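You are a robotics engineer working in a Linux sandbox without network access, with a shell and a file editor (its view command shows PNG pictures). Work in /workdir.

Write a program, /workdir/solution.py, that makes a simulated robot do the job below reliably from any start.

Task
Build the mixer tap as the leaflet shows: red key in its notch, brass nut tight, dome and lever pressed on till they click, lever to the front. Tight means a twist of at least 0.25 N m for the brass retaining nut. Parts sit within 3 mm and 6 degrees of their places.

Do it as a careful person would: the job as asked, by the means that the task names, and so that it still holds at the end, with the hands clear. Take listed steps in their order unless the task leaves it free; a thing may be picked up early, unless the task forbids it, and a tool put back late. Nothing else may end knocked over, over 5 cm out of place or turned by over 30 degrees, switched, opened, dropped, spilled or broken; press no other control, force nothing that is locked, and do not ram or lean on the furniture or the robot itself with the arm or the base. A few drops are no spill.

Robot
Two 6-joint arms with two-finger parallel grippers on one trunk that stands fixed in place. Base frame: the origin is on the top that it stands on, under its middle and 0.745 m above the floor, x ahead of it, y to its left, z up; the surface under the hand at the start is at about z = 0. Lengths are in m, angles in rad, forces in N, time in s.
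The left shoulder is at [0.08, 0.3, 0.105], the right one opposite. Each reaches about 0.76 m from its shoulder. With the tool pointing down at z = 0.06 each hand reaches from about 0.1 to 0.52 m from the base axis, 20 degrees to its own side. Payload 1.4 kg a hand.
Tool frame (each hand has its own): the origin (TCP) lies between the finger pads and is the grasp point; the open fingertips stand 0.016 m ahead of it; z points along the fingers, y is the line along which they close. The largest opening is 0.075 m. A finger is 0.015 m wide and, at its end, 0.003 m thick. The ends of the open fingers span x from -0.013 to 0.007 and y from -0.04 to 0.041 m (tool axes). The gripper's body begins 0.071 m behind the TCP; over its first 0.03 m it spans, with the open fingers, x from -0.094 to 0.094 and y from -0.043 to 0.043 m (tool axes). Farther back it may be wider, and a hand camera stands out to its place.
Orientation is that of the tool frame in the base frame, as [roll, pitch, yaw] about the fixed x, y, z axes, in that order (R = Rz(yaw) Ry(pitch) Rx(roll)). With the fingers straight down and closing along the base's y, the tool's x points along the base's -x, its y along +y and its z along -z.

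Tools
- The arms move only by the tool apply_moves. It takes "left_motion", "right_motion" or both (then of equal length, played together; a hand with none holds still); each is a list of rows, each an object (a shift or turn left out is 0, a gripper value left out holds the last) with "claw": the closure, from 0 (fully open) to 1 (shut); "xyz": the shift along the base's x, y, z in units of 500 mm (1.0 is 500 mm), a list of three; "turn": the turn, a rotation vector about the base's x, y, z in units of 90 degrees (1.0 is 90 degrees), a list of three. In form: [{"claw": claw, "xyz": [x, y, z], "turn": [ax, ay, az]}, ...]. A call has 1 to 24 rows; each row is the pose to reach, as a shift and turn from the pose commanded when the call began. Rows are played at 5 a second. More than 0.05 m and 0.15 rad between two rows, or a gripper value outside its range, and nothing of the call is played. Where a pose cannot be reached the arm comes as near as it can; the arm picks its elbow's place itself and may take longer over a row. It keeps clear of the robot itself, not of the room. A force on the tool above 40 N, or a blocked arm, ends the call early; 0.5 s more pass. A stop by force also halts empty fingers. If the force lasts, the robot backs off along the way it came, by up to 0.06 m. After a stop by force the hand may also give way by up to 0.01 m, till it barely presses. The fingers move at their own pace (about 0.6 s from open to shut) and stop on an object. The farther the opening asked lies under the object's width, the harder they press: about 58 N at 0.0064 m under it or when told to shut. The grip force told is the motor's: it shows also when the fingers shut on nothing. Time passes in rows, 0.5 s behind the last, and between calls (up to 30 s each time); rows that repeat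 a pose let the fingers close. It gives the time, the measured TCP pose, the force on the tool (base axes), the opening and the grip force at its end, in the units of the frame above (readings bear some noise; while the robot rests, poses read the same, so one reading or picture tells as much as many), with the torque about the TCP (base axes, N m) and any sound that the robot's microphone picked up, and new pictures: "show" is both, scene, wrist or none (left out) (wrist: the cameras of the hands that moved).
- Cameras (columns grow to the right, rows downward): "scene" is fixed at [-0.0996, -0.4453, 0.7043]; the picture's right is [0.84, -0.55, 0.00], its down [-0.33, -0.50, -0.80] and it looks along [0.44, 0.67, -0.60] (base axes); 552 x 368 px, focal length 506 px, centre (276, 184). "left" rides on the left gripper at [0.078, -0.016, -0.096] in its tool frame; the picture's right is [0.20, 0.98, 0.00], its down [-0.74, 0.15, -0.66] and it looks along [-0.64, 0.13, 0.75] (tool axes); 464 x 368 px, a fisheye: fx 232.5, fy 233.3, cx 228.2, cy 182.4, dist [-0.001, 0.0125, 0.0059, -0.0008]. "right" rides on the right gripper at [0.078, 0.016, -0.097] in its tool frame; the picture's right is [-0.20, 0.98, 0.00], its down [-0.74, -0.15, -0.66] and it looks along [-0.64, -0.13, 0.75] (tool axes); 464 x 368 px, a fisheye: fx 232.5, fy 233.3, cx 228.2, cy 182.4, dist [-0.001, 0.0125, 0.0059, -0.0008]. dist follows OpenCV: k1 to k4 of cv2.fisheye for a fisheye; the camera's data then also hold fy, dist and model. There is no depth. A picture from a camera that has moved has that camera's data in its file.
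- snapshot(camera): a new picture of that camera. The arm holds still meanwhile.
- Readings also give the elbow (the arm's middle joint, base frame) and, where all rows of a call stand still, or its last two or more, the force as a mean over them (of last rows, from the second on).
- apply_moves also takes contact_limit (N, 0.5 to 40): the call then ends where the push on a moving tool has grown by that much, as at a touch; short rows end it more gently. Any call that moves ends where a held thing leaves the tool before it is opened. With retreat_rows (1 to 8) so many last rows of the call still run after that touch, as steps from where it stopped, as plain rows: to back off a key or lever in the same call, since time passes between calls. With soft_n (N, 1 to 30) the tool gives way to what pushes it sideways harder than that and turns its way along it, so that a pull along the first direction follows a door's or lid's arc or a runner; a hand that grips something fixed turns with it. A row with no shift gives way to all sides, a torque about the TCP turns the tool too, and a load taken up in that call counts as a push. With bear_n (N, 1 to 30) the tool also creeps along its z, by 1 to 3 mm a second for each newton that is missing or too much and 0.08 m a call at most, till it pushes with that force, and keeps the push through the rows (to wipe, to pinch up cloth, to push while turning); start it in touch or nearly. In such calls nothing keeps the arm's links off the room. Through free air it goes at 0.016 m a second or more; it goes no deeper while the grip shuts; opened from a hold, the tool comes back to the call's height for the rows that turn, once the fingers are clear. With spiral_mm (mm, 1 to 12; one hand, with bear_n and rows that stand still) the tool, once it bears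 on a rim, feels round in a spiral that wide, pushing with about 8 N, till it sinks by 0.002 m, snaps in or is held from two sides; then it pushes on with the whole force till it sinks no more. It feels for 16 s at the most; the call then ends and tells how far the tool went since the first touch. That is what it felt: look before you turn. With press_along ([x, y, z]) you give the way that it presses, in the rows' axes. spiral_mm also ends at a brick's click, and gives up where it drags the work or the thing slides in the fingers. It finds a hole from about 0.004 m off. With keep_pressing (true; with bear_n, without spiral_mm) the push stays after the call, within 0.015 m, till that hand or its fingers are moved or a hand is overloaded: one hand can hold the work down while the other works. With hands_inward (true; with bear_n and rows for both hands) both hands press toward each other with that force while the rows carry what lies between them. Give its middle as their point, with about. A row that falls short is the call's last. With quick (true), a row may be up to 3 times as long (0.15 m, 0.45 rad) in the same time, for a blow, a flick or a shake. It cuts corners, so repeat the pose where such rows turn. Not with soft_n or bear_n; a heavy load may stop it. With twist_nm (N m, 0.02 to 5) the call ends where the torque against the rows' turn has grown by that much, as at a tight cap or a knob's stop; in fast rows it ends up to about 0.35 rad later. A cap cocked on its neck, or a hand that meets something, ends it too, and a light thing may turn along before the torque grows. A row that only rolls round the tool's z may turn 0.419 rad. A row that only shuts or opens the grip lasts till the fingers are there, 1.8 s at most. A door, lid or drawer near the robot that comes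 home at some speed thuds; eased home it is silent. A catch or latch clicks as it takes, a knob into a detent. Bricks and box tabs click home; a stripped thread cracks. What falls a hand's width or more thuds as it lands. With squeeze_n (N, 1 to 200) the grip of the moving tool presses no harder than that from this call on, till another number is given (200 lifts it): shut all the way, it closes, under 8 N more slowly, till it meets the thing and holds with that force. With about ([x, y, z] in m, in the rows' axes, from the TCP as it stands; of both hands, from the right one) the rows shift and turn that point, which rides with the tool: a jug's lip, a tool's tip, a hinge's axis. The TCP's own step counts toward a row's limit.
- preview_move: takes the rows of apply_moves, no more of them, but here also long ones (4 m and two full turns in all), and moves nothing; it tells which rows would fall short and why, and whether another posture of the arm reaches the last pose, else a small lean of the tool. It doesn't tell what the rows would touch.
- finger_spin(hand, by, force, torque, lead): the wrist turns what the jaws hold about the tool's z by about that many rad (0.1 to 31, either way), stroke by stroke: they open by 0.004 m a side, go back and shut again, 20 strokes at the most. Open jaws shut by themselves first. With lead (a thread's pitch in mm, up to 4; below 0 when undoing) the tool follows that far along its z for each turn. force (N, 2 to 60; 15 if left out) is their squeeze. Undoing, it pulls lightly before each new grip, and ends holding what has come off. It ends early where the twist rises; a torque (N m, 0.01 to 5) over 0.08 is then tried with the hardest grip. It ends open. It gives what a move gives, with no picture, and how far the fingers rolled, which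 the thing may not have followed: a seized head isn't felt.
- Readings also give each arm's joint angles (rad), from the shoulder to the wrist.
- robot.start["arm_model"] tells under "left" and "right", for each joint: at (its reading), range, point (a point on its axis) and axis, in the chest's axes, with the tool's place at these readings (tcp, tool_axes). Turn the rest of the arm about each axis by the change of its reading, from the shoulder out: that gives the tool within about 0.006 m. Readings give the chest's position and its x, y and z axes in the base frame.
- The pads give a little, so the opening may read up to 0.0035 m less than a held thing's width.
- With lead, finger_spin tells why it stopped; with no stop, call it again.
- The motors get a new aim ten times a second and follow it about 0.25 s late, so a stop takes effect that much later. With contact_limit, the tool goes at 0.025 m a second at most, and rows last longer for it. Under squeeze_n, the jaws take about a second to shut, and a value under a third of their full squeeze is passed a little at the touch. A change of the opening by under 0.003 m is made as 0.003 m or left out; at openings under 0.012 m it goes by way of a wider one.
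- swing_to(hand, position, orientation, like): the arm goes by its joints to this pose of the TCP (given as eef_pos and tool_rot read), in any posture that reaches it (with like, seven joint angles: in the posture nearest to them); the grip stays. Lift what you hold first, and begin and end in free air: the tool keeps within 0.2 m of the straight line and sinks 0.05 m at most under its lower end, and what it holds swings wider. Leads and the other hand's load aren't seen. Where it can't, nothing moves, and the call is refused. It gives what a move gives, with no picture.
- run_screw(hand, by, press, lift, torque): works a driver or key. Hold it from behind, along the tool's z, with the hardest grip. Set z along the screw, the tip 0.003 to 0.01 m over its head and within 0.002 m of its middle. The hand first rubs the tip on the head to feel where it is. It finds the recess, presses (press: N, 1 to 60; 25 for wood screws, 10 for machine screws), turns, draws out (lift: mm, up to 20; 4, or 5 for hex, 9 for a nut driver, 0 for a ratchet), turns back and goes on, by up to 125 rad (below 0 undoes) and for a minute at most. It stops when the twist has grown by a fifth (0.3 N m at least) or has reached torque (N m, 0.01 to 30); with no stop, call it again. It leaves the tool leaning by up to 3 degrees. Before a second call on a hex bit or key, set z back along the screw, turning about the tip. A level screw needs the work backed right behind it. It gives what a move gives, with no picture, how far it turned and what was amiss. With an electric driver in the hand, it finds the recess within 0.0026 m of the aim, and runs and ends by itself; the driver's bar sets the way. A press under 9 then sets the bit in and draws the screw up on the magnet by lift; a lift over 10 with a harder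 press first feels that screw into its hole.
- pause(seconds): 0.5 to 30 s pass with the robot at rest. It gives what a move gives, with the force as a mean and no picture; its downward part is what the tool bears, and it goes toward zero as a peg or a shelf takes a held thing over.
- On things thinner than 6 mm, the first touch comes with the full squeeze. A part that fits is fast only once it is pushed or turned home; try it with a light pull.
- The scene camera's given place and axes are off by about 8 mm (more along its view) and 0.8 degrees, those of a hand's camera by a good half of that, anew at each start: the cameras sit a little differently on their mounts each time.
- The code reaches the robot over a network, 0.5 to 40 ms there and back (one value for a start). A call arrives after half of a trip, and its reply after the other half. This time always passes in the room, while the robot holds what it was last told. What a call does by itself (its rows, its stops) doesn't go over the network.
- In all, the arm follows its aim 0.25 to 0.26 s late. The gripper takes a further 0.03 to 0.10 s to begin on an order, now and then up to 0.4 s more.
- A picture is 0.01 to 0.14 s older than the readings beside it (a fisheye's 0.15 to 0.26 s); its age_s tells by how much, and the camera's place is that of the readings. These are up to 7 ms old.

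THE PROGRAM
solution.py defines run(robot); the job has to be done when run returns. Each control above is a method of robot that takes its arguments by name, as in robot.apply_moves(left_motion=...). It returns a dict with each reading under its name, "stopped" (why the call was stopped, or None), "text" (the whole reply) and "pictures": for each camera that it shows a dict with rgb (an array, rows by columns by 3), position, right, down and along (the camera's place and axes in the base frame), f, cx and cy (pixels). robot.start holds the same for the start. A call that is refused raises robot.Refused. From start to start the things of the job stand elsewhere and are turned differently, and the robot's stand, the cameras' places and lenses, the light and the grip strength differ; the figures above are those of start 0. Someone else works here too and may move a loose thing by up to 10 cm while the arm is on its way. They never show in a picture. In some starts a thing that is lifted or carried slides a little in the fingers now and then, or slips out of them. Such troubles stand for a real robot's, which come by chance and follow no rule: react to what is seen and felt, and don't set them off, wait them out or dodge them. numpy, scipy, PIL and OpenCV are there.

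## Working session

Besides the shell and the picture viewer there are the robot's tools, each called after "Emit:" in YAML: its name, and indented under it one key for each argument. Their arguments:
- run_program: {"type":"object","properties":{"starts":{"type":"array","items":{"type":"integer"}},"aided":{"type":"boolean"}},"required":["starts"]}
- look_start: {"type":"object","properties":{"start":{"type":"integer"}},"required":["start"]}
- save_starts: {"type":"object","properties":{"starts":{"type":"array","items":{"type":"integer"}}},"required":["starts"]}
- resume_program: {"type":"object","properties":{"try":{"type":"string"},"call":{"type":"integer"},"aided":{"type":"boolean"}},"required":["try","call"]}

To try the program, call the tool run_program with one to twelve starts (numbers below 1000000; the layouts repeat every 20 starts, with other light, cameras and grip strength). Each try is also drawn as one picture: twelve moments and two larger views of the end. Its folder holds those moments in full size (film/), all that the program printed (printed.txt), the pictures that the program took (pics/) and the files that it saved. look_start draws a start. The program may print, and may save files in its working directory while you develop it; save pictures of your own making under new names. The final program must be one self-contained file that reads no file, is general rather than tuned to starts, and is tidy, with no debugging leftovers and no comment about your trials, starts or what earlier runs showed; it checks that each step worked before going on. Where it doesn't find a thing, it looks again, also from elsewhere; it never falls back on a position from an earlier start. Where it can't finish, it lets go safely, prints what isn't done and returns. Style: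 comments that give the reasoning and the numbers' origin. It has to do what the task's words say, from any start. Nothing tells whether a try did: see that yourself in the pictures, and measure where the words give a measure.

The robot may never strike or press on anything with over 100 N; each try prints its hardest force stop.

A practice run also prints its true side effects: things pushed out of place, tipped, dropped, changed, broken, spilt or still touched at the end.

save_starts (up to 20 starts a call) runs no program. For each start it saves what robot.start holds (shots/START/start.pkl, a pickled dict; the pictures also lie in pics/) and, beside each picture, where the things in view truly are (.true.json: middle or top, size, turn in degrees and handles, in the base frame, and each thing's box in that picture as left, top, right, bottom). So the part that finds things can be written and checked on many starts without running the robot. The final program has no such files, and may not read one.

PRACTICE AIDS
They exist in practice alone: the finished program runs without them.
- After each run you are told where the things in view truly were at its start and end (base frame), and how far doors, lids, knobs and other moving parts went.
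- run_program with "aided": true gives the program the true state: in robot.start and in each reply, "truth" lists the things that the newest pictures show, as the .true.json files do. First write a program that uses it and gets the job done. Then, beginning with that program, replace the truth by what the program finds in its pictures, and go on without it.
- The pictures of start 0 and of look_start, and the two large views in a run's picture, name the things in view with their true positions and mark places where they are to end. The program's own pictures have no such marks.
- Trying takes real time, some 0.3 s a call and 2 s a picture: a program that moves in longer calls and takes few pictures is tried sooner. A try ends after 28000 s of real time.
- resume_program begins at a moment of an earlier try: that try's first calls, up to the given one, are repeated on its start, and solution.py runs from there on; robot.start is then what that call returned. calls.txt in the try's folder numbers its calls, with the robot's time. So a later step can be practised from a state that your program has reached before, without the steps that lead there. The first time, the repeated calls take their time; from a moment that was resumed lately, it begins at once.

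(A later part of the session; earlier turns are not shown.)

```bash
cd /workdir && cat src/65_find.py
```

```text
# ---------------------------------------------------------------- what is where

def seat_of(part, yaw=0.0):
    """A part's pose on the tap when it is home. The tube's weight tips the spout within its play."""
    droop = shift(0, 0.6 * MM, 0.5 * MM) @ turn(0, 1.4 * DEG) if part is SPOUT else np.eye(4)
    return shift(z=part.seat) @ turn(2, yaw) @ droop


class Bench:
    """The poses of the board, the tap and the loose parts, and of the fitted parts on the tap."""

    def __init__(self):
        self.board = self.tap = None
        self.loose, self.fitted = {}, {}
        self.lost = set(PARTS)      # the parts that the last search did not find
        self.dropped = set()        # and those that have left a hand, and may lie any way up
        self.first_views, self.first_places = [], []

    def tap_shape(self, but=None):
        return SLAB + BODY + [solid for part, seat in self.fitted.items() if part is not but for solid in placed(part.shape, seat)]

    def leaflet(self):
        """The leaflet counts as standing right behind the board, unless a part has rolled farther than that."""
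        depths = [clearance([(LEAFLET, self.board)], carry(pose, part.skin), 0) for part, pose in self.loose.items()]
        return LEAFLET, self.board @ shift(-1.1 * min(depths + [0]))

    def fixtures(self):
        return [(ROOM, np.eye(4)), (KIT, self.board), self.leaflet()]

    def others(self, but):
        return [(part.shape, pose) for part, pose in self.loose.items() if part is not but]

    def things(self, but=None):
        return self.fixtures() + [(self.tap_shape(but), self.tap)] + self.others(but)

    def with_spout(self, yaw):
        """The bench as it will be with the spout on the tap at this yaw."""
        later = copy.copy(self)
        later.fitted = {**self.fitted, SPOUT: seat_of(SPOUT, yaw)}
        return later

    def over_tap(self, pose):
        """Whether a pose is near the tap's axis, so that a part there is on the tap or above it."""
        return length((inverse(self.tap) @ pose)[:2, 3]) < 0.025

    def forget(self, part):
        """Strike a part off. Returns its pose, if it had one."""
        return self.tap @ self.fitted.pop(part) if part in self.fitted else self.loose.pop(part, None)

    def note(self, part, pose):
        """File a part's measured pose. It counts as loose unless it is square on the tap and far enough down."""
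        self.forget(part)
        own = inverse(self.tap) @ pose
        square = self.over_tap(pose) and lean_of(own) < 6 * DEG and (part not in (CARTRIDGE, LEVER) or abs(yaw_of(own)) < 8 * DEG)
        if not square or own[2, 3] > part.caught:
            self.loose[part] = pose
        elif part is SPOUT:
            self.fitted[part] = seat_of(part, yaw_of(own))
        else:
            self.fitted[part] = shift(z=max(own[2, 3], part.seat)) @ turn(2, yaw_of(own) * (part is LEVER))

    def floor_at(self, points):
        """The height of the table, board, mat or slab under points (x, y)."""
        heights = np.zeros(np.shape(points)[:-1])
        for (block,), pose in ((BOARD, self.board), (MAT, self.board), (SLAB, self.tap)):
            own = (points - pose[:2, 3]) @ pose[:2, :2]
            inside = ((own > block.low[:2]) & (own < block.high[:2])).all(-1)
            heights[inside] = pose[2, 3] + block.high[2]
        return heights


# ---------------------------------------------------------------- searching the pictures

# Of a thing's contours about half show as edges, and under a quarter where it is not.
SEEN, PLAIN = 0.28, 0.39
FALLEN = 40 * DEG   # a part that leans more is out of reach of its usual grasps
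CELL = 1.5 * MM     # about what a pixel covers in the survey's pictures
BALL = unit(np.array([corner for corner in itertools.product((-1.0, 0, 1), repeat=3) if any(corner)]))


def level_grid(centre, half, cell):
    """Points of a level rectangle, so many cells to either side of a centre."""
    steps = [np.arange(-count, count + 1) * cell for count in half]
    return centre + np.stack(np.broadcast_arrays(steps[0][:, None], steps[1], 0.0), -1)


def edge_field(view, grid):
    """The edges that a view shows on a grid, as complex numbers: strength (0 to 1) and twice the direction."""
    pixels = view.project(grid)
    tones = sample(view.tones, pixels)
    slopes = (cv2.Sobel(tones, cv2.CV_32F, 0, 1) + 1j * cv2.Sobel(tones, cv2.CV_32F, 1, 0)) / 8
    field = (slopes ** 2).sum(-1) / ((np.abs(slopes) ** 2).sum(-1) + (0.035 * (tones[..., 0] + 25)) ** 2)
    shown = cv2.erode(view.shows(pixels).astype(np.uint8), np.ones((3, 3), np.uint8))
    real, imaginary = (cv2.GaussianBlur(-part * shown, (0, 0), 1) for part in (field.real, field.imag))
    return real + 1j * imaginary, shown


def votes(field, places, directions, reach):
    """How well a field's edges bear out contour points (cells from its middle), for each shift within reach."""
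    windows = np.lib.stride_tricks.sliding_window_view(field, tuple(2 * np.array(reach) + 1))
    last = np.array(windows.shape[:2]) - 1
    cells = np.clip(np.rint(places + last / 2), 0, last).astype(int)
    weights = (unit(directions) @ [1, -1j]).astype(np.complex64) ** 2
    return np.tensordot(weights, windows[cells[:, 0], cells[:, 1]], 1).real / max(len(cells), 1)


def find_plate(views, block, height, yaws):
    """The pose of a block that lies flat somewhere in front of the robot, from the edges of its top."""
    centre, cell, reach = np.array([0.34, 0, height]), 2 * CELL, (70, 130)
    middle, half = (block.high + block.low) / 2, (block.high - block.low) / 2
    extent = np.abs(carry(turn(2, yaws), np.array([half, half * [1, -1, 1]])))[..., :2].max((0, 1))
    fields, shown = zip(*(edge_field(view, level_grid(centre, reach + np.ceil(extent / cell), cell)) for view in views))
    field = np.sum(fields, 0) / (np.sum(shown, 0, np.float32) + 1)
    points, directions = block.contours(None, 0.01)
    top = points[:, 2] == block.high[2]
    scores = np.array([votes(field, carry(spin, points[top] - middle)[:, :2] / cell, carry(spin, directions[top])[:, :2], reach)
                       for spin in turn(2, yaws)])
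    k, i, j = np.unravel_index(scores.argmax(), scores.shape)
    return pose_of(level_grid(centre, reach, cell)[i, j]) @ turn(2, yaws[k]) @ shift(-middle[0], -middle[1], -block.high[2])


def fit_tap(bench, views, guess):
    return fit_shape(best_views(views, guess[:3, 3])[:4], bench.tap_shape(SPOUT), guess, [3 * MM, 3 * MM, MM, 0, 0, DEG])


def find_tap(bench, views):
    """The tap's pose, and how much of it shows. Of the slab's two long sides, the body stands at the back."""
    slab = SLAB[0]
    plate = find_plate(views, slab, RIM_Z + slab.high[2], np.arange(0, 180, 1.5) * DEG)
    guesses = [plate, plate @ shift(y=slab.low[1] + slab.high[1]) @ turn(2, np.pi)]
    return max((fit_tap(bench, views, guess) for guess in guesses), key=support_of)


def fit_spout(bench, views):
    """The fitted spout's pose on the tap, and how much of its tube shows there. It may have swung round."""
    def fit(yaw):
        pose, support = fit_shape(views, SPOUT.limb, bench.tap @ seat_of(SPOUT, yaw), [0.3 * MM, 0.3 * MM, MM, 0.7 * DEG, 0, 3 * DEG],
                                  [(bench.tap_shape(SPOUT), bench.tap)])
        return seat_of(SPOUT, yaw_of(inverse(bench.tap) @ pose)), support

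    last = yaw_of(bench.fitted[SPOUT])
    near = fit(last)
    return near if near[1] > PLAIN else max(map(fit, last + np.arange(-90, 91, 6) * DEG), key=support_of)


def best_views(views, point, things=()):
    """The views in the order of how well they show a point: near, steep and unhidden ones first."""
    def rank(view):
        away = view.eye - point
        sight = point + np.linspace(0.03, 0.25, 23)[:, None] * unit(away)
        return length(away) ** 2 / max(away[2], MM) + 2 * (not view.shows(view.project(point))) + 2 * (clearance(things, sight, 0.01) < 0)

    return sorted(views, key=rank)


@functools.lru_cache(None)
def outline_from(part, direction):
    return seen_contours(part.shape, 0.3 * unit(np.array(direction, float)) + 0.02 * UP, 4 * MM)


def changes(view, before):
    """How much a view differs from an earlier one from the same posture (0 to 1), and where both show the room."""
    own = np.moveaxis(np.indices(view.clear.shape)[::-1], 0, -1)
    pixels = before.project(view.on_level(own, BOARD_Z))
    both = view.shows(own) & before.shows(pixels)
    new, old = (np.log(cv2.GaussianBlur(rgb.astype(np.float32), (0, 0), 0.8) + 20) for rgb in (view.rgb, sample(before.rgb, pixels)))
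    # The exposure differs, edges may lie a pixel apart, and grain makes up to 4 per cent.
    old += np.median((new - old)[both], 0)
    beyond = np.maximum(new - cv2.dilate(old, None), cv2.erode(old, None) - new).max(-1)
    return np.dstack([np.clip((cv2.morphologyEx(beyond, cv2.MORPH_CLOSE, None) - 0.04) / 0.12, 0, 1) * both, both])


class Newness:
    """For each cell of the space over the table, the share of the views that show something new in it."""

    CELL, CORNER, SIZE = 5 * MM, np.array([0.05, -0.7, 0.002]), (130, 280, 22)

    def __init__(self, bench, views):
        self.grid = self.CORNER + np.moveaxis(np.indices(self.SIZE), 0, -1) * self.CELL
        self.floor = bench.floor_at(self.grid[:, :, 0, :2])
        sums = np.zeros(self.SIZE + (2,)) + (0.2, 1)
        for view in views:
            for before in [before for before in bench.first_views if length(gap(before.pose, view.pose)) < 0.06][:1]:
                nearness = np.minimum(0.4 / length(self.grid - view.eye), 1)
                sums += sample(changes(view, before), view.project(self.grid)) * nearness[..., None] ** 2
        self.share = sums[..., 0] / sums[..., 1] * (self.grid[..., 2] > self.floor[..., None] - self.CELL)
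        # Where a part was at first has changed anyhow, and where one is now there is no room.
        self.discount(bench.first_places, 6 * MM, 0.7)
        self.discount([(bench.tap_shape(), bench.tap)] + bench.others(None), 0, 0)

    def discount(self, things, margin, factor):
        some = self.share > 0.2
        self.share[some] *= np.where(clearance(things, self.grid[some][:, None], 0) < margin, factor, 1)

    def rest(self, part, poses):
        """These poses, let down till the part touches the floor, and how likely each is."""
        def cells(points):
            return np.moveaxis(np.clip(np.rint((points - self.CORNER) / self.CELL), 0, np.array(self.SIZE) - 1).astype(int), -1, 0)

        points = carry(poses, part.skin)
        heights = points[..., 2] - self.floor[tuple(cells(points)[:2])]
        poses = shift(z=-heights.min(1)) @ poses
        # Things come to lie low: 10 mm more cost as much as 3 per cent less newness.
        return poses, self.share[tuple(cells(carry(poses, part.skin)))].mean(1) - 3 * (heights.mean(1) - heights.min(1))

    def guesses(self, part, rng):
        """Poses that fill new space, the likeliest first, and how likely each is: random ones, bettered step by step."""
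        weights, found = self.share.ravel() ** 6, []
        for _ in range(5):
            spots = self.grid.reshape(-1, 3)[rng.choice(len(weights), 10000, p=weights / weights.sum())]
            turned = pose_of(spots, Rotation.random(len(spots), rng).as_matrix())
            poses, scores = self.rest(part, turned @ pose_of(-rng.choice(part.skin, len(spots))))
            found.append(poses[np.argsort(-scores)[:200]])
        poses, scores = self.rest(part, np.vstack(found))
        for step in np.geomspace(8 * MM, 2 * MM, 60):
            slides, tilts = rng.normal(size=(2, len(poses), 3)) * step
            nudges = pose_of(slides, Rotation.from_rotvec(tilts / length(part.skin - part.middle[:3, 3]).max()).as_matrix())
            trials, new = self.rest(part, poses @ part.middle @ nudges @ inverse(part.middle))
            poses[new > scores], scores = trials[new > scores], np.maximum(new, scores)
        return poses[np.argsort(-scores)], -np.sort(-scores)


def distinct(part, poses, apart, count):
    """The indices of the first so many poses that lie apart from each other."""
    places, kept = carry(poses, np.array([0 * UP, 0.03 * UP, part.middle[:3, 3] * 2])), []
    for k, place in enumerate(places):
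        if len(kept) < count and (length(places[kept] - place).max(-1) > apart).all():
            kept.append(k)
    return kept


class Search:
    """Looks for a part in a set of views, by the edges that these show on the level of its middle."""

    CENTRE, HALF = np.array([0.35, 0, 0]), (300, 560)

    def __init__(self, bench, views, part):
        self.bench, self.views, self.part = bench, views, part
        self.tap = [(bench.tap_shape(part), bench.tap)]
        self.level = BOARD_Z + part.bulk[:, 2].mean()
        self.grid = level_grid(self.CENTRE + self.level * UP, self.HALF, CELL)

    def cells(self, view, points):
        """Where the view's rays through points meet the level, in cells from the grid's middle."""
        rays = points - view.eye
        return (view.eye + rays * (self.level - view.eye[2]) / rays[..., 2:] - self.CENTRE)[..., :2] / CELL

    def fields(self):
        """Each view's edges and where it shows the level, without those of the other loose parts."""
        fields = {}
        for view in self.views:
            field, shown = edge_field(view, self.grid)
            for other, pose in self.bench.loose.items():
                for centre, radius in zip(carry(pose, other.bulk[:, :3]), other.bulk[:, 3]) if other is not self.part else ():
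                    rim = self.cells(view, centre + radius * BALL) + self.HALF
                    cv2.fillConvexPoly(shown, cv2.convexHull(np.clip(rim[:, ::-1], -1e4, 1e4).astype(np.int32)), 0)
            fields[view] = field * shown, shown
        return fields

    def spots(self):
        """The places on the floor within reach where most views show more edges than round about."""
        bench, grid, spots = self.bench, self.grid[::3, ::3], []
        maps = [np.ma.array(cv2.GaussianBlur(np.abs(field) ** 2, (0, 0), 6)[::3, ::3],
                            mask=(shown[::3, ::3] == 0) | (length(grid - view.eye) > 0.6)) for view, (field, shown) in self.fields.items()]
        busy = np.ma.median(np.ma.array(maps), 0).filled(0).astype(np.float32)
        busy -= 0.5 * cv2.GaussianBlur(busy, (0, 0), 10)
        busy[(length(np.abs(grid[..., :2]) - (0.06, 0.3)) > 0.55) | (grid[..., 0] < 0.1)] = -1
        busy[clearance([(ROOM, shift()), (LEAFLET, bench.board)], grid[..., None, :], 0.005) < 0] = -1
        for _ in range(170):
            spots.append(grid[np.unravel_index(busy.argmax(), busy.shape)][:2])
            busy[np.abs(grid[..., :2] - spots[-1]).max(-1) < 0.022] = -1
        return np.column_stack([spots, bench.floor_at(np.array(spots))])

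    def best_near(self, poses, reach):
        """Of these poses, each shifted on the level within reach, the one that the edges bear out best."""
        scores = np.zeros((len(poses), 2 * reach + 1, 2 * reach + 1))
        # The three best views decide; the next two settle ties.
        for weight, view in zip((1, 1, 1, 0.5, 0.5), best_views(self.views, poses[0, :3, 3] + 0.02 * UP, self.tap)):
            for score, pose, eye in zip(scores, poses, carry(inverse(poses), view.eye)):
                points, directions = outline_from(self.part, tuple(np.rint(4 * unit(eye - 0.02 * UP)).astype(int)))
                ends = self.cells(view, carry(pose, np.array([points, points + MM * directions])))
                score += weight * votes(self.fields[view][0], ends[0], ends[1] - ends[0], (reach, reach))
        k, i, j = np.unravel_index(scores.argmax(), scores.shape)
        return scores.max(), shift((i - reach) * CELL, (j - reach) * CELL) @ poses[k]

    def guesses(self, stance):
        """The likeliest poses of the part in a stance on the floor."""
        part, poses = self.part, []
        # Yaws so close together that the part's far end moves by under 12 mm.
        yaws = np.linspace(0, 2 * np.pi, int(length(part.bulk[:, :2]).max() / (2 * MM)) + 1, endpoint=False)
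        found = [self.best_near(pose_of(spot) @ turn(2, yaws) @ stance, 15) for spot in self.spots]
        for _, pose in sorted(found, key=lambda entry: -entry[0]):
            new = all(length(gap(pose, other) * [1, 1, 1, 0.02, 0.02, 0.02 * part.keyed]) > 0.008 for other in poses)
            if len(poses) < 5 and new and part_room(part, pose, [(BODY, self.bench.tap)]) > -0.012:
                poses.append(pose)
        return poses

    def verify(self, guess, tilt=0.0, tumbled=False):
        """How much of the part shows in the pose that fits best near a guess, and that pose."""
        part, pivot = self.part, shift()
        views = best_views(self.views, guess[:3, 3] + 0.02 * UP, self.tap)[:3]
        tilt = max(tilt, 3 * DEG * (part is SPOUT or lean_of(guess) > 2 * DEG))
        doubt = [3 * MM, 3 * MM, (3 if tilt else 1.5) * MM, tilt, tilt, 2 * DEG * bool(part.limb)]
        if tumbled or lean_of(guess) > FALLEN:
            doubt, pivot = part.tumbled_doubt(3.5 * MM, 6 * DEG), part.middle
        pose, _ = fit_shape(views, part.shape, guess, doubt, self.tap, pivot=pivot)
        # Each view may be off by itself. A lone limb is no proof: one bar looks like another.
        shown = [np.mean([fit_shape([view], shape, pose, [1.5 * MM] * 3 + [0] * 3, self.tap)[1] for view in views])
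                 for shape in [part.shape] + [part.core] * bool(part.limb)]
        return np.prod(shown) ** (1 / len(shown)), pose

    def standing(self):
        for stance in self.part.stances:
            yield [self.verify(guess) for guess in self.guesses(stance)]

    def tumbled(self):
        """The part in any pose, in the three largest patches of what has changed since the first survey."""
        part, rng = self.part, np.random.default_rng(0)
        newness = Newness(self.bench, self.views) if self.bench.first_views else None
        for _ in range(3 * bool(newness)):
            poses, scores = newness.guesses(part, rng)
            some = distinct(part, poses, 4 * MM, 300)
            edges, near = map(np.array, zip(*(self.best_near(pose[None], 4) for pose in poses[some])))
            near = near[np.argsort(-edges - 2 * scores[some])]
            found = [self.verify(guess, tumbled=True) for guess in near[distinct(part, near, 8 * MM, 14)]]
            # Flat parts look much the same upside down, and what stands nearly upright is likely to stand quite so.
            pose = max(found, key=lambda entry: entry[0])[1]
            found += [self.verify(pose @ part.middle @ turn(1, angle) @ inverse(part.middle), tumbled=True) for angle in (0, np.pi)]
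            support, pose = max(found, key=lambda entry: entry[0])
            level = self.verify(pose_of(pose[:3, 3]) @ turn(2, yaw_of(pose)))
            yield [level] if lean_of(pose) < 6 * DEG and level[0] > support - 0.04 else found
            newness.discount([(part.shape, poses[0])], 0.02, 0.3)

    def findings(self, last):
        """Lists of what verify gives: where the part was last, then in the places that are less and less likely."""
        bench, part = self.bench, self.part
        if last is not None:
            yield [self.verify(last)]
        if last is not None and bench.over_tap(last):
            spin = turn(2, yaw_of(inverse(bench.tap) @ last))
            yield [self.verify(bench.tap @ shift(z=height) @ spin, tilt) for tilt in (DEG, 6 * DEG)
                   for height in np.arange(part.seat, part.entry + 7 * MM, 7 * MM)]
        for search in (self.tumbled, self.standing) if part in bench.dropped else (self.standing, self.tumbled):
            yield from search()

    def best(self, last):
        """How much of the part shows where it most likely is, and its pose there."""
        best = (0.0, last)
        for found in self.findings(last):
            best = max(found + [best], key=lambda entry: entry[0])
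            if best[0] > PLAIN:
                break
        return best


def key_direction(views, pose):
    """The cartridge's pose, turned till its key lies where the views show red; and how red that is (0 to 1)."""
    poses = pose @ turn(2, np.arange(0, 360, 5) * DEG)
    places = np.array([(0, -20.5, 27), (0, -19.5, 32)]) * MM
    redness = []
    for view in best_views(views, carry(pose, places[0]))[:6]:
        grey, red, yellow = np.moveaxis(view.tones, -1, 0)
        # More red than green, and no more green than blue: brass and the board are out.
        tint = cv2.GaussianBlur(np.clip(np.minimum(red, 1.5 * red - yellow) / (grey + 25) - 0.1, 0, 1), (0, 0), 1)
        fitted = fit_shape([view], CARTRIDGE.shape[-1:], pose, [1.5 * MM] * 3 + [0] * 3)[0] @ inverse(pose) @ poses
        eyes = unit(carry(inverse(poses), view.eye) - places[0])
        facing = np.column_stack([eyes[:, 1] < 0.1, (eyes[:, 1] < 0.35) & (eyes[:, 2] > 0)])
        pixels = view.project(carry(fitted, places))
        redness.append((sample(tint, pixels) * view.shows(pixels) * facing).max(1))
    redness = np.sum(redness, 0)
    return redness.max(), poses[redness.argmax()]
```

```bash
cd /workdir && cat src/70_plan.py src/75_rescue.py
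```

```text
# ---------------------------------------------------------------- choosing grasps

PAD = np.array([3, 0, 9]) * MM      # tool axes; where the pads bear
PAD_OVER_TIP = 8.5 * MM             # over the fingers' lowest corner, at any lean that is used
COMPASS = np.arange(0, 360, 7.5) * DEG
HEADINGS, LEANS = (grid.ravel() for grid in np.meshgrid(COMPASS, np.arange(8, 45, 4) * DEG))
LIFT = 0.05         # the hand comes straight down on a loose part from this height
HOVER = 0.025       # and brings a part to this height over its entry
TUBE_GAPE = 0.055
BRUSHING = -3 * MM  # the balls are thicker than the fingers: a part that lies close by something can still be had

Move = collections.namedtuple("Move", "cost hand grasp place")
NO_MOVE = Move(np.inf, None, None, None)


def fingers_at(height, heading, lean):
    """Tool poses with the pads on the z axis and the fingertips at a height."""
    return shift(z=height + PAD_OVER_TIP) @ leaning(heading, lean) @ shift(*-PAD)


def grasps(part):
    """Tool poses in the part's axes."""
    return fingers_at(part.tip, HEADINGS, LEANS)


def load_of(part, held):
    """The balls that cover a part, for its pose in the tool's axes."""
    return np.column_stack([carry(held, part.bulk[:, :3]), part.bulk[:, 3]])


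def tightness(room, least=2 * MM):
    return np.where(room > least, (5 * MM / np.maximum(room, 2 * MM)) ** 3 + np.maximum(2 * MM - room, 0) / (0.1 * MM), np.inf)


def lean_costs():
    """At a lean of about 16 degrees the wrist is right over the work."""
    return ((LEANS - 16 * DEG) / (16 * DEG)) ** 2


@functools.lru_cache(None)
def own_costs(part):
    """The cost of each grasp wherever the part is."""
    costs = lean_costs()
    if part is CARTRIDGE:
        costs[np.abs(np.sin(2 * HEADINGS)) > 0.01] = np.inf
    if part is LEVER:
        # The blade's direction shows best if it points at the camera, or away from it between the fingers.
        costs += (np.cos(HEADINGS) / np.where(np.sin(HEADINGS) < 0, 0.25, 0.55)) ** 2
    if part.limb:
        for opening in (part.width, (part.width + part.gape) / 2, part.gape):
            balls = hand_balls(opening)
            tools = shift(z=np.linspace(0, LIFT, 6))[:, None] @ grasps(part)
            room = (distance_to(part.limb, carry(tools, balls[:, :3])) - balls[:, 3]).min((0, -1))
            costs += tightness(room) / 3
    return costs


def strain(hand, *tools):
    """How awkward it is to reach all of these tool poses; infinite out of reach."""
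    joints = joints_for(hand.foot, inverse(hand.base) @ np.array(tools)) - hand.offsets
    room = joint_room(joints, STRETCHED).min(0)
    # The farther out the arm is stretched, the less is known of its sag.
    reach = length(tools[0][..., :2, 3] - hand.foot[:2])
    cost = (0.12 / np.maximum(room, 0.01)) ** 2 + (np.maximum(reach - 0.3, 0) / 0.15) ** 2 + (joints[0, ..., 4] / 0.6) ** 2
    return np.where(room > JOINT_MARGIN, cost, np.inf)


def reach_costs(hand, pose, tools, lift, opening, things, least=2 * MM):
    """The cost of coming down along a pose's z to tool poses that are given in its axes."""
    tools = pose @ shift(z=np.linspace(0, lift, 4))[:, None] @ tools
    costs = strain(hand, tools[0], tools[-1])
    within = np.isfinite(costs)
    if within.any():
        costs[within] += tightness(clearance(things, *arm_balls(hand, hand.joints_to_reach(tools[:, within]), opening)).min(0), least)
    return costs


def part_room(part, poses, things):
    return clearance(things, carry(poses, part.bulk[:, :3]), part.bulk[:, 3])


def lift_for(bench, part):
    """How far a loose part has to go up to be free: farther if it hangs on the tap."""
    pose = bench.loose[part]
    return max(LIFT, (bench.tap[2, 3] + part.entry + HOVER - pose[2, 3]) * bench.over_tap(pose))


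def pick_costs(hands, bench, part):
    """For each hand and grasp, the cost of taking a loose part."""
    return own_costs(part) + [reach_costs(hand, bench.loose[part], grasps(part), lift_for(bench, part), part.gape,
                                          bench.things(part), BRUSHING) for hand in hands]


def swivel_room(bench, start, ends):
    """The cost of what the tube comes near to as the spout swivels from one yaw to others."""
    ways = bench.tap @ shift(z=SPOUT.seat) @ turn(2, np.linspace(start, ends, 20))
    return tightness(part_room(SPOUT, ways, bench.fixtures()).min(0) / 4)


def fitting_costs(hand, bench, part, tools):
    """For grasps that go round the compass, the cost of putting the part on the tap, and the part's yaw there."""
    costs = reach_costs(hand, bench.tap @ shift(z=part.seat), tools, part.entry - part.seat + HOVER, part.gape, bench.things(part))
    yaws = wrap(COMPASS)
    # The spout can go on askew and be swivelled to the front then.
    extra = 1.5 + np.abs(yaws) + swivel_room(bench, 0, yaws) if part is SPOUT else np.full(len(yaws), np.inf if part.keyed else 0)
    extra[0] = 0
    table = np.array([np.roll(costs.reshape(-1, len(yaws)), -k, 1).ravel() + more for k, more in enumerate(extra)])
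    return table.min(0), yaws[table.argmin(0)]


@functools.lru_cache(None)
def tube_grasps():
    """Tool poses in the spout's axes that take its tube from above, and what each costs."""
    tools, costs = [], []
    along = np.abs(np.sin(HEADINGS)) > np.cos(16 * DEG)
    for out, roll in itertools.product((0.095, 0.125, 0.15), np.arange(-30, 31, 15) * DEG):
        tools.append(shift(0, -out, 0.0178 + 0.414 * out) @ turn(1, roll) @ fingers_at(-0.014, HEADINGS[along], LEANS[along]))
        costs.append(lean_costs()[along] + (np.cos(HEADINGS[along]) / 0.25) ** 2 + (roll / 0.35) ** 2 + (0.15 - out) / 0.04)
    return np.vstack(tools), np.concatenate(costs)


def swivel_costs(hand, bench, yaws):
    """For each grasp of the tube, the cost of leading it through these yaws."""
    tools, costs = tube_grasps()
    return costs + np.max([reach_costs(hand, bench.tap @ shift(z=SPOUT.seat) @ turn(2, yaw), tools, LIFT, TUBE_GAPE,
                                       bench.things(SPOUT)) for yaw in yaws], 0)


def spare_places(bench, part):
    """Poses on level ground, clear of all else, at which a part can wait."""
    spots = level_grid(np.array([0.31, 0, 0]), (5, 14), 0.03).reshape(-1, 3)
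    poses = (pose_of(spots)[:, None] @ turn(2, COMPASS[::4]) @ part.stances[0]).reshape(-1, 4, 4)
    under = carry(poses, part.bulk[:, :3])[:, :, None] + (part.bulk[:, 3, None, None] + 0.012) * BALL
    floors = bench.floor_at(under[..., :2]).reshape(len(poses), -1)
    poses = (shift(z=floors[:, 0]) @ poses)[np.ptp(floors, axis=1) == 0]
    standing = [(ROOM[1:], shift()), (RESTS + LEAFLET, bench.board), (bench.tap_shape(part)[1:], bench.tap)] + bench.others(part)
    return poses[part_room(part, poses, standing) > 0.015]


def best_few(hands, tools, costs):
    """For each hand that has any: its cheapest grasps and their costs."""
    picked = [(hand, np.argsort(own)[:min(40, np.isfinite(own).sum())], own) for hand, own in zip(hands, costs)]
    return [(hand, tools[some], own[some]) for hand, some, own in picked if len(some)]


def relay(hands, bench, part, carriers, limit=np.inf):
    """The best move of a part to a spare place from which it can go on to the tap, if one costs less than a limit.

    carriers lists hands with the grasps that they may bring it with, and their costs so far.
    """
    things, places = bench.things(part), spare_places(bench, part)
    takers = best_few(hands, grasps(part), [own_costs(part) + fitting_costs(hand, bench, part, grasps(part))[0] for hand in hands])
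    if not (carriers and takers):
        return NO_MOVE
    # Reach alone bounds a place's cost from below; clearance is checked for the best only.
    bounds = sum(np.min([(costs + strain(hand, places[:, None] @ tools)).min(1) for hand, tools, costs in leg], 0)
                 for leg in (carriers, takers))
    best = NO_MOVE
    for index in np.argsort(bounds)[:60]:
        if bounds[index] >= min(best.cost - 0.3, limit):
            break
        there, onward = ([costs + reach_costs(hand, places[index], tools, LIFT, part.gape, things) for hand, tools, costs in leg]
                         for leg in (carriers, takers))
        for (hand, tools, _), costs in zip(carriers, there):
            total = costs.min() + np.concatenate(onward).min()
            if total < min(best.cost, limit):
                best = Move(total, hand, tools[costs.argmin()], places[index])
    return best


def plan(hands, bench, part, detour):
    """The best next move of a loose part: onto the tap, or to a place on its way.

    A stop on the way lets the other hand take over, or the same hand take it
    from another side. It costs detour more, for each pick is a risk.
    """
    tools, picks = grasps(part), pick_costs(hands, bench, part)
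    costs = picks + [fitting_costs(hand, bench, part, tools)[0] for hand in hands]
    side, k = np.unravel_index(costs.argmin(), costs.shape)
    if costs.min() > detour + picks.min():
        move = relay(hands, bench, part, best_few(hands, tools, picks), costs.min() - detour)
        if move.hand is not None:
            return move
    if not np.isfinite(costs.min()):
        raise Setback("no hand can bring the %s to the tap" % part.name)
    return Move(costs.min(), hands[side], tools[k], None)


# ---------------------------------------------------------------- parts that have fallen over
# One hand takes such a part as it lies and holds it out, and the other takes it over the right way up.

def balls_at(tools, opening):
    """Centres of the balls that cover a hand at tool poses, and their radii."""
    balls = hand_balls(opening)
    return carry(tools, balls[:, :3]), balls[:, 3]


@functools.lru_cache(None)
def waist_grasps(part):
    """Tool poses in a part's axes that take its waist from any side, with all else of it clear."""
    headings, leans = (grid.ravel() for grid in np.meshgrid(COMPASS[::2], np.arange(-175, 180, 10) * DEG))
    tools = part.waist @ leaning(headings, leans) @ shift(*-PAD)
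    room = np.min([clearance([(part.shape, shift())], *balls_at(tools @ shift(z=-back), part.waist_width + more))
                   for back, more in ((0, 0.6 * GAPE), (0, GAPE), (0.015, GAPE), (0.03, GAPE))], 0)
    return tools[room > 2 * MM]


def sharing_costs(part, first, tools):
    """The cost of usual grasps while the other hand holds the waist; first is that hand's pose in the part's axes."""
    # The second hand comes down with open jaws and shuts; then the first opens and backs off.
    stages = [(0, 0, lift, GAPE) for lift in (0.03, 0.015, 0)] + [(back, GAPE, 0, 0) for back in (0, 0.015, 0.03)]
    room = np.inf
    for back, more, lift, gape in stages:
        own, own_radii = balls_at(first @ shift(z=-back), part.waist_width + more)
        other, radii = balls_at(shift(z=lift) @ tools, part.width + gape)
        room = np.minimum(room, (length(other[:, :, None] - own) - radii[:, None] - own_radii).min((1, 2)))
    return tightness(room / 2)


def meeting(hands, giver, bench, part, first):
    """Where a hand with this grasp best holds a part out, and how the other takes it: a Move."""
    taker, costs = hands[giver is hands[0]], own_costs(part) + sharing_costs(part, first, grasps(part))
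    rng = np.random.default_rng(0)
    poses = pose_of(rng.uniform((0.22, -0.12, 0.2), (0.4, 0.12, 0.34), (6000, 3)), Rotation.random(6000, rng).as_matrix())
    giving = strain(giver, poses @ first, poses @ first @ shift(z=-LIFT))
    poses, giving = poses[np.isfinite(giving)], giving[np.isfinite(giving)]
    for _, tools, costs in best_few([taker], grasps(part), [costs]):
        total = giving[:, None] + costs + strain(taker, poses[:, None] @ tools, poses[:, None] @ shift(z=LIFT) @ tools)
        for i, k in zip(*np.unravel_index(np.argsort(total, None)[:300], total.shape)):
            arms = [arm_balls(giver, giver.joints_to_reach(poses[i] @ first), part.waist_width, load_of(part, inverse(first))),
                    arm_balls(taker, taker.joints_to_reach(poses[i] @ tools[k]), part.gape)]
            if np.isfinite(total[i, k]) and min(clearance(bench.things(part), *arm) for arm in arms) > 0.025:
                return Move(total[i, k], taker, tools[k], poses[i])
    return NO_MOVE


def waist_costs(hands, bench, part):
    """For each hand and waist grasp, the cost of taking a loose part as it lies."""
    level = pose_of(bench.loose[part][:3, 3])
    tools = inverse(level) @ bench.loose[part] @ waist_grasps(part)
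    # The camera sees best at the usual lean, and the jaws should close level.
    awkward = (length(tools[:, 2, :3] - leaning(0, 16 * DEG)[2, :3]) / 0.3) ** 2
    return awkward + [reach_costs(hand, level, tools, lift_for(bench, part), part.waist_width + GAPE, bench.things(), BRUSHING)
                      for hand in hands]


def has_fallen(hands, bench, part):
    return lean_of(bench.loose[part]) > FALLEN or np.isinf(pick_costs(hands, bench, part).min())


def access_cost(hands, bench, part):
    """The least cost of getting hold of a loose part in any way."""
    return 10 + waist_costs(hands, bench, part).min() if has_fallen(hands, bench, part) else pick_costs(hands, bench, part).min()


def plan_rescue(hands, bench, part):
    """The best way to take a fallen part such that the other hand can take it over."""
    picks = [Move(cost, hand, tool, None) for hand, tools, costs in best_few(hands, waist_grasps(part), waist_costs(hands, bench, part))
             for tool, cost in zip(tools, costs)]
    best = NO_MOVE
    for pick in sorted(picks, key=lambda pick: pick.cost):
        if pick.cost < best.cost - 4:
            total = pick.cost + meeting(hands, pick.hand, bench, part, pick.grasp).cost
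            best = pick._replace(cost=total) if total < best.cost else best
    if best.hand is None:
        raise Setback("no hand can get at the %s where it lies" % part.name)
    return best
```

```bash
cd /workdir && sed -n 1,330p src/90_job.py
```

```text
# ---------------------------------------------------------------- the job

PITCH = 1.5 * MM    # of the nut's thread, which takes four turns
THREAD_START = -4 * MM
TIGHT = 0.55        # N m as read: the 0.25 asked for, the wrist's friction, and a margin
SWIVELS = np.array([90, 50, 25]) * DEG
STRAIGHT = 1.2 * DEG    # at the spout's middle that is under 2 mm


class Job:
    """The steps of the leaflet, each checked before the next."""

    def __init__(self, robot):
        self.rig, self.bench, self.grip = Rig(robot), Bench(), None
        self.done = []          # the parts that are home and fast
        self.stuck = None       # a part that would not go home, and has to come off again
        self.turned = 0.0       # how far the nut has gone along its thread

    # ------------------------------------------------------------ finding things

    def begin(self):
        """Look round, learn the arms' and cameras' errors from these pictures, and find everything."""
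        rig = self.rig
        views = survey(rig, rig.hands, UNKNOWN)
        views += [rig.view_of(hand, rig.robot.start) for hand in rig.hands]
        for hand in rig.hands:
            hand.find_mount([view for view in views if view.hand is hand])
        calibrate(rig.hands, views)
        self.locate(views)
        self.bench.first_views, self.bench.first_places = views, self.bench.others(None)

    def free_hands(self):
        return [hand for hand in self.rig.hands if self.grip is None or self.grip.hand is not hand]

    def obstacles(self):
        """What a free hand has to keep clear of."""
        if self.bench.tap is None:
            return UNKNOWN
        return self.bench.things() + ([] if self.grip is None else [(self.grip.part.shape, self.grip.pose())])

    def look_at(self, point, views, closely=False):
        """Add a picture of a point from a new side to the views. False if there is none to be had."""
        things, within = (self.obstacles(), 0.25) if closely else (self.obstacles() + UNKNOWN, 0.42)
        view = look_from_elsewhere(self.rig, self.free_hands(), point, views, things, within)
        views += [view] * (view is not None)
        return view is not None

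    def locate(self, views):
        """Find the board, the tap and every part that is not done with."""
        bench = self.bench
        self.locate_tap(views)
        # One hand's camera does not show the whole board.
        parts = [part for part in PARTS if part not in self.done and self.grip is None]
        last = {part: bench.forget(part) for part in parts}
        try:
            # What is plainly still in its place comes first, so that nothing else is taken for it.
            unmoved = [part for part in parts if last[part] is not None and Search(bench, views, part).verify(last[part])[0] > PLAIN]
            for part in sorted(parts, key=lambda part: part not in unmoved):
                bench.lost.add(part)
                self.find(part, views, last[part])
        finally:
            # The hands keep clear of where a lost part was last, but do not reach for it there.
            bench.loose.update({part: last[part] for part in parts
                                if last[part] is not None and part not in bench.loose and part not in bench.fitted})
        # Which way up a dropped part lies shows only from close by.
        for part in parts:
            if part in bench.dropped - bench.lost and part in bench.loose:
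                pose = bench.loose[part]
                for _ in range(3):
                    self.look_at((pose @ part.middle)[:3, 3], views, closely=True)
                self.find(part, views, pose if bench.over_tap(pose) else None)

    def locate_tap(self, views):
        bench = self.bench
        best = (None, 0.0) if bench.tap is None else fit_tap(bench, views, bench.tap)
        for _ in range(4):
            if best[1] < PLAIN:
                # Only a clearly better fit shows that the slab has moved.
                found = find_tap(bench, views)
                best = found if found[1] > best[1] + 0.03 else best
            trace("tap", best[0] is not None and gap(np.eye(4), best[0]), best[1])
            point = np.array([0.33, 0, RIM_Z]) if best[0] is None else best[0][:3, 3]
            if best[1] > PLAIN or not self.look_at(point - 0.05 * UP, views):
                break
        if best[1] < SEEN:
            raise Setback("the tap is nowhere to be seen")
        if self.grip is None:
            bench.board = find_plate(views, BOARD[0], BOARD_Z, np.arange(-10, 10.1, 0.5) * DEG)
        bench.tap = best[0]

    def find(self, part, views, last):
        """Search for a part. Where the views leave a doubt about it, or about the cartridge's key, more are taken."""
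        for looks_left in range(4, -1, -1):
            support, pose = Search(self.bench, views, part).best(last)
            red = 1.0
            if part is CARTRIDGE and support > SEEN:
                red, pose = key_direction(views, pose)
                # A fallen one may lie on its key, which does not matter till it stands again.
                red += lean_of(pose) > FALLEN
            trace("find " + part.name, gap(np.eye(4), pose), support, red)
            # Without a lead, any place within reach is worth a look.
            point = (pose @ part.middle)[:3, 3] if support > SEEN else self.rig.rng.uniform((0.2, -0.45, 0), (0.45, 0.45, 0))
            if support > PLAIN and red > 0.35 or not looks_left or not self.look_at(point, views):
                break
        if support > SEEN and red > 0.1:
            self.bench.note(part, pose)
            self.bench.lost.discard(part)

    # ------------------------------------------------------------ measuring from close by

    def see_loose(self, part, views, doubt):
        bench, guess, pivot = self.bench, self.bench.loose[part], shift()
        tilt = 1.5 * DEG * (part in (SPOUT, CARTRIDGE) or lean_of(guess) > DEG)
        doubts = [doubt, doubt, 0.7 * doubt, tilt, tilt, 2.5 * DEG * part.keyed]
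        if part in bench.dropped and lean_of(guess) > DEG:
            doubts, pivot = part.tumbled_doubt(doubt, 3 * DEG), part.middle
        pose, support = fit_shape(views, part.shape, guess, doubts, [(bench.tap_shape(part), bench.tap)], pivot=pivot)
        trace("see " + part.name, gap(guess, pose), support)
        if support < SEEN:
            raise Setback("the %s is not where it was" % part.name)
        bench.loose[part] = pose

    def see_tap(self, view, doubt, hiding=(), but=None):
        bench = self.bench
        pose, support = fit_shape([view], bench.tap_shape(but), bench.tap, [doubt] * 3 + [0.3 * DEG, 0.3 * DEG, 0.5 * DEG], hiding)
        trace("see tap", gap(bench.tap, pose), support)
        if support < PLAIN:
            raise Setback("the tap is not where it was")
        bench.tap = pose

    def see_on_tap(self, part, view, guess, tilt):
        """A part's pose on the tap near a guess, and how much of it shows there."""
        bench = self.bench
        pose, support = fit_shape([view], part.shape, bench.tap @ guess, [0.5 * MM, 0.5 * MM, 3 * MM, tilt, tilt, 5 * DEG * part.keyed],
                                  [(bench.tap_shape(part), bench.tap)])
        return inverse(bench.tap) @ pose, support

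    def inspect(self, part, hand):
        """Measure how a part sits on the tap, from a hand that is over it. Returns its height there."""
        bench, view = self.bench, self.rig.look(hand)
        expected = bench.fitted[part]
        self.see_tap(view, 2 * MM, [(part.shape, bench.tap @ expected)], but=part)
        pose, support = self.see_on_tap(part, view, expected, 0.7 * DEG)
        # Round parts have edges in common at any height, so every other height is tried as well.
        heights = np.arange(part.seat, part.entry + 3 * MM, 6 * MM) - expected[2, 3]
        other = max((self.see_on_tap(part, view, shift(z=height) @ expected, 2.5 * DEG) for height in heights), key=support_of)
        trace("on tap " + part.name, gap(np.eye(4), pose), support, gap(np.eye(4), other[0]), other[1])
        pose, support = other if other[1] > support + 0.08 else (pose, support)
        if support > SEEN:
            bench.note(part, bench.tap @ pose)
        if support < SEEN or part not in bench.fitted:
            raise Setback("the %s does not sit as it should" % part.name)
        return pose[2, 3]

    # ------------------------------------------------------------ carrying

    def go_to(self, hand, tool):
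        """Take a hand and its load to a pose, with the other hand out of the way."""
        retire(self.rig, self.rig.other(hand), self.obstacles())
        load = None if self.grip is None else load_of(self.grip.part, self.grip.held)
        self.rig.travel(hand, hand.joints_to_reach(tool), self.bench.things(), load)

    def check_grip(self, view, goal, lift):
        """Look at the part in the hand. If it has slipped, the hand must still be able to lower it to its goal."""
        grip = self.grip
        if grip.see(view) and np.isinf(reach_costs(grip.hand, goal, inverse(grip.held)[None], lift, grip.part.gape,
                                                   self.bench.things(grip.part))[0]):
            raise Setback("the %s has slipped too far in the fingers" % grip.part.name)

    def close_on(self, grip):
        """Bring the open jaws down on a loose part, as it shows on the way, and shut them. Returns its pose."""
        rig, loose, hand, part = self.rig, self.bench.loose, grip.hand, grip.part
        views = []
        for doubt, height in ((4 * MM, 0.4 * LIFT), (2 * MM, 0), (1.5 * MM, 0)):
            views.append(rig.look(hand))
            self.see_loose(part, views[-2:], doubt)
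            rig.settle(hand, grip.raised(loose[part], height), within=1.2 * MM)
        grip.origin = rig.tool(hand)
        grip.held = inverse(grip.origin) @ loose[part]
        rig.jaws(hand, 0)
        if not grip.holds():
            raise Setback("the jaws shut to %.0f mm on the %s" % (rig.opening(hand) / MM, part.name))
        grip.square()
        self.grip = grip
        return loose.pop(part)

    def take(self, part, move, by_waist=False):
        rig, bench, hand = self.rig, self.bench, move.hand
        grip, lift = Grip(rig, hand, part, inverse(move.grasp), by_waist), lift_for(bench, part)
        if by_waist:
            bench.dropped.add(part)
        rig.jaws(hand, grip.width + GAPE)
        self.go_to(hand, grip.raised(bench.loose[part], LIFT))
        pose = self.close_on(grip)
        if not by_waist:
            bench.dropped.discard(part)
        rig.glide(hand, grip.raised(pose, lift), step=0.008 if bench.over_tap(pose) else 0.025)
        grip.see(rig.look(hand))

    def hand_over(self):
        """Hold a part out by its waist, and let the other hand take it by its usual place."""
        rig, bench, first = self.rig, self.bench, self.grip
        part = first.part
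        move = meeting(rig.hands, first.hand, bench, part, inverse(first.held))
        trace("meet", move.cost)
        if move.hand is None:
            return
        self.go_to(first.hand, first.tool_for(move.place))
        if first.see(rig.look(first.hand)) and np.isinf(sharing_costs(part, inverse(first.held), move.grasp[None])[0]):
            raise Setback("the %s has slipped too far in the fingers" % part.name)
        second = Grip(rig, move.hand, part, inverse(move.grasp))
        ready = second.raised(first.pose(), LIFT)
        rig.jaws(second.hand, part.gape)
        rig.travel(second.hand, second.hand.joints_to_reach(ready), self.obstacles())
        bench.loose[part] = first.pose()
        try:
            self.close_on(second)
        finally:
            # Whichever hand is not to keep it opens and backs off.
            bench.loose.pop(part, None)
            empty, back = (second, ready) if self.grip is first else (first, rig.tool(first.hand) @ shift(z=-LIFT))
            rig.jaws(empty.hand, empty.width + GAPE)
            rig.glide(empty.hand, back, step=0.012)
            rig.travel(empty.hand, postures(empty.hand)[0], self.obstacles())
        second.see(rig.look(second.hand))

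    def let_go(self, rise_by):
        """Open the jaws and draw the hand straight off."""
        grip, self.grip = self.grip, None
        self.rig.jaws(grip.hand, grip.width + GAPE)
        rise(self.rig, grip.hand, rise_by)

    def set_down(self, later=None):
        """Put the part in the hand on the spare place that suits its next move, on the bench as it will be later.

        One that is held by its waist goes back to where it lay.
        """
        rig, bench, grip = self.rig, self.bench, self.grip
        if grip.by_waist:
            self.go_to(grip.hand, shift(z=LIFT) @ grip.origin)
            rig.glide(grip.hand, shift(z=2 * MM) @ grip.origin, step=0.008)
            bench.loose[grip.part] = grip.pose()
        else:
            place = relay(rig.hands, later or bench, grip.part, [(grip.hand, inverse(grip.held)[None], np.zeros(1))]).place
            if place is None:
                raise Setback("there is no place to put the %s down" % grip.part.name)
            self.go_to(grip.hand, grip.raised(place, LIFT))
            if grip.known:
                self.check_grip(rig.look(grip.hand), place, LIFT)
            rig.settle(grip.hand, grip.raised(place, 0.01), within=1.5 * MM)
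            grip.lower(place, -0.012)
            rig.ease(grip.hand)
            bench.loose[grip.part] = grip.centred(place)
        if not grip.known:
            bench.dropped.add(grip.part)
        self.let_go(LIFT)

    def put_on(self, yaw):
        """Bring the part in the hand over the tap, slide it on and press it."""
        rig, bench, grip = self.rig, self.bench, self.grip
        part, hand = grip.part, grip.hand

        def over(height):
            return grip.tool_for(bench.tap @ turn(2, yaw) @ shift(z=part.entry + height))

        self.go_to(hand, over(HOVER))
        for doubt, height in ((3 * MM, 0.012), (1.5 * MM, 0.005), (MM, 0.005)):
            view = rig.look(hand)
            self.check_grip(view, bench.tap @ turn(2, yaw) @ shift(z=part.seat), part.entry - part.seat + HOVER)
            self.see_tap(view, doubt, [(part.shape, grip.pose())])
            rig.settle(hand, over(height))
        base = grip.slide_in(bench.tap @ turn(2, yaw), (bench.tap_shape(), bench.tap))
        mark("in", self, base)
        rig.clicked = False
        grip.press(base, part.push)
        height = max(grip.height(base), part.seat)
        if height > part.caught + 3 * MM and not rig.clicked:
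            raise Setback("the %s sticks, %.0f mm over its seat" % (part.name, (height - part.seat) / MM))
        bench.fitted[part] = seat_of(part, yaw) if part is SPOUT else shift(z=height)
        self.let_go(part.entry + HOVER - height)
        self.inspect(part, hand)

    # ------------------------------------------------------------ working on the tap

    def best_reach(self, costs_of):
        """The hand and the index at which costs_of(hand) is least."""
        costs = np.array([costs_of(hand) for hand in self.rig.hands])
        side, *index = np.unravel_index(costs.argmin(), costs.shape)
        if not np.isfinite(costs.min()):
            raise Setback("no hand can get at the tap")
        return (self.rig.hands[side], *index)

    def press_from_above(self, part):
        """Press a part home with the fingertips, which cannot slide off as the pads may."""
        rig, bench = self.rig, self.bench
        opening, height = part.crown
        tools, now = fingers_at(height, HEADINGS, LEANS), bench.fitted[part]
        # The fingertips are meant to touch, so the part counts as lower than it is.
        things = bench.fixtures() + [(placed(part.shape, shift(z=-0.006) @ now), bench.tap)]
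        hand, k = self.best_reach(lambda hand: lean_costs() + reach_costs(hand, bench.tap @ now, tools, 0.035, opening, things))
        rig.jaws(hand, opening)
        grip = Grip(rig, hand, part, inverse(tools[k]))
        self.go_to(hand, bench.tap @ now @ shift(z=0.035) @ tools[k])
        for doubt, lift in ((3 * MM, 0.024), (1.5 * MM, 0.008)):
            self.see_tap(rig.look(hand), doubt)
            rig.settle(hand, bench.tap @ shift(z=now[2, 3] + lift) @ tools[k])
        grip.lower(bench.tap, part.seat - 0.003)
        grip.press(bench.tap, 33)
        rise(rig, hand, 0.035)
        rig.jaws(hand, part.gape)
        return self.inspect(part, hand)

    def screw_down(self):
        """Run the nut down in strokes of the whole hand about the tap's axis, and tighten it."""
        rig, bench = self.rig, self.bench

        def stroke_costs(hand):
            """The cost per turn of strokes, by lean, first heading and number of headings."""
            costs = own_costs(NUT) + reach_costs(hand, bench.tap @ shift(z=NUT.seat), grasps(NUT), 0.04, NUT.gape, bench.things())
            costs = costs.reshape(-1, len(COMPASS))
            worst = np.maximum.accumulate([np.roll(costs, k, 1) for k in range(25)])
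            return np.moveaxis((worst + 3) / np.maximum(np.arange(25) - 4, 1e-3)[:, None, None], 0, -1)

        hand, lean, first, count = self.best_reach(stroke_costs)
        lean, first, span = LEANS[lean * len(COMPASS)], COMPASS[first], COMPASS[count]
        trace("strokes", hand.side, np.degrees([lean, span]))

        def tool(angle, lift=0.0):
```

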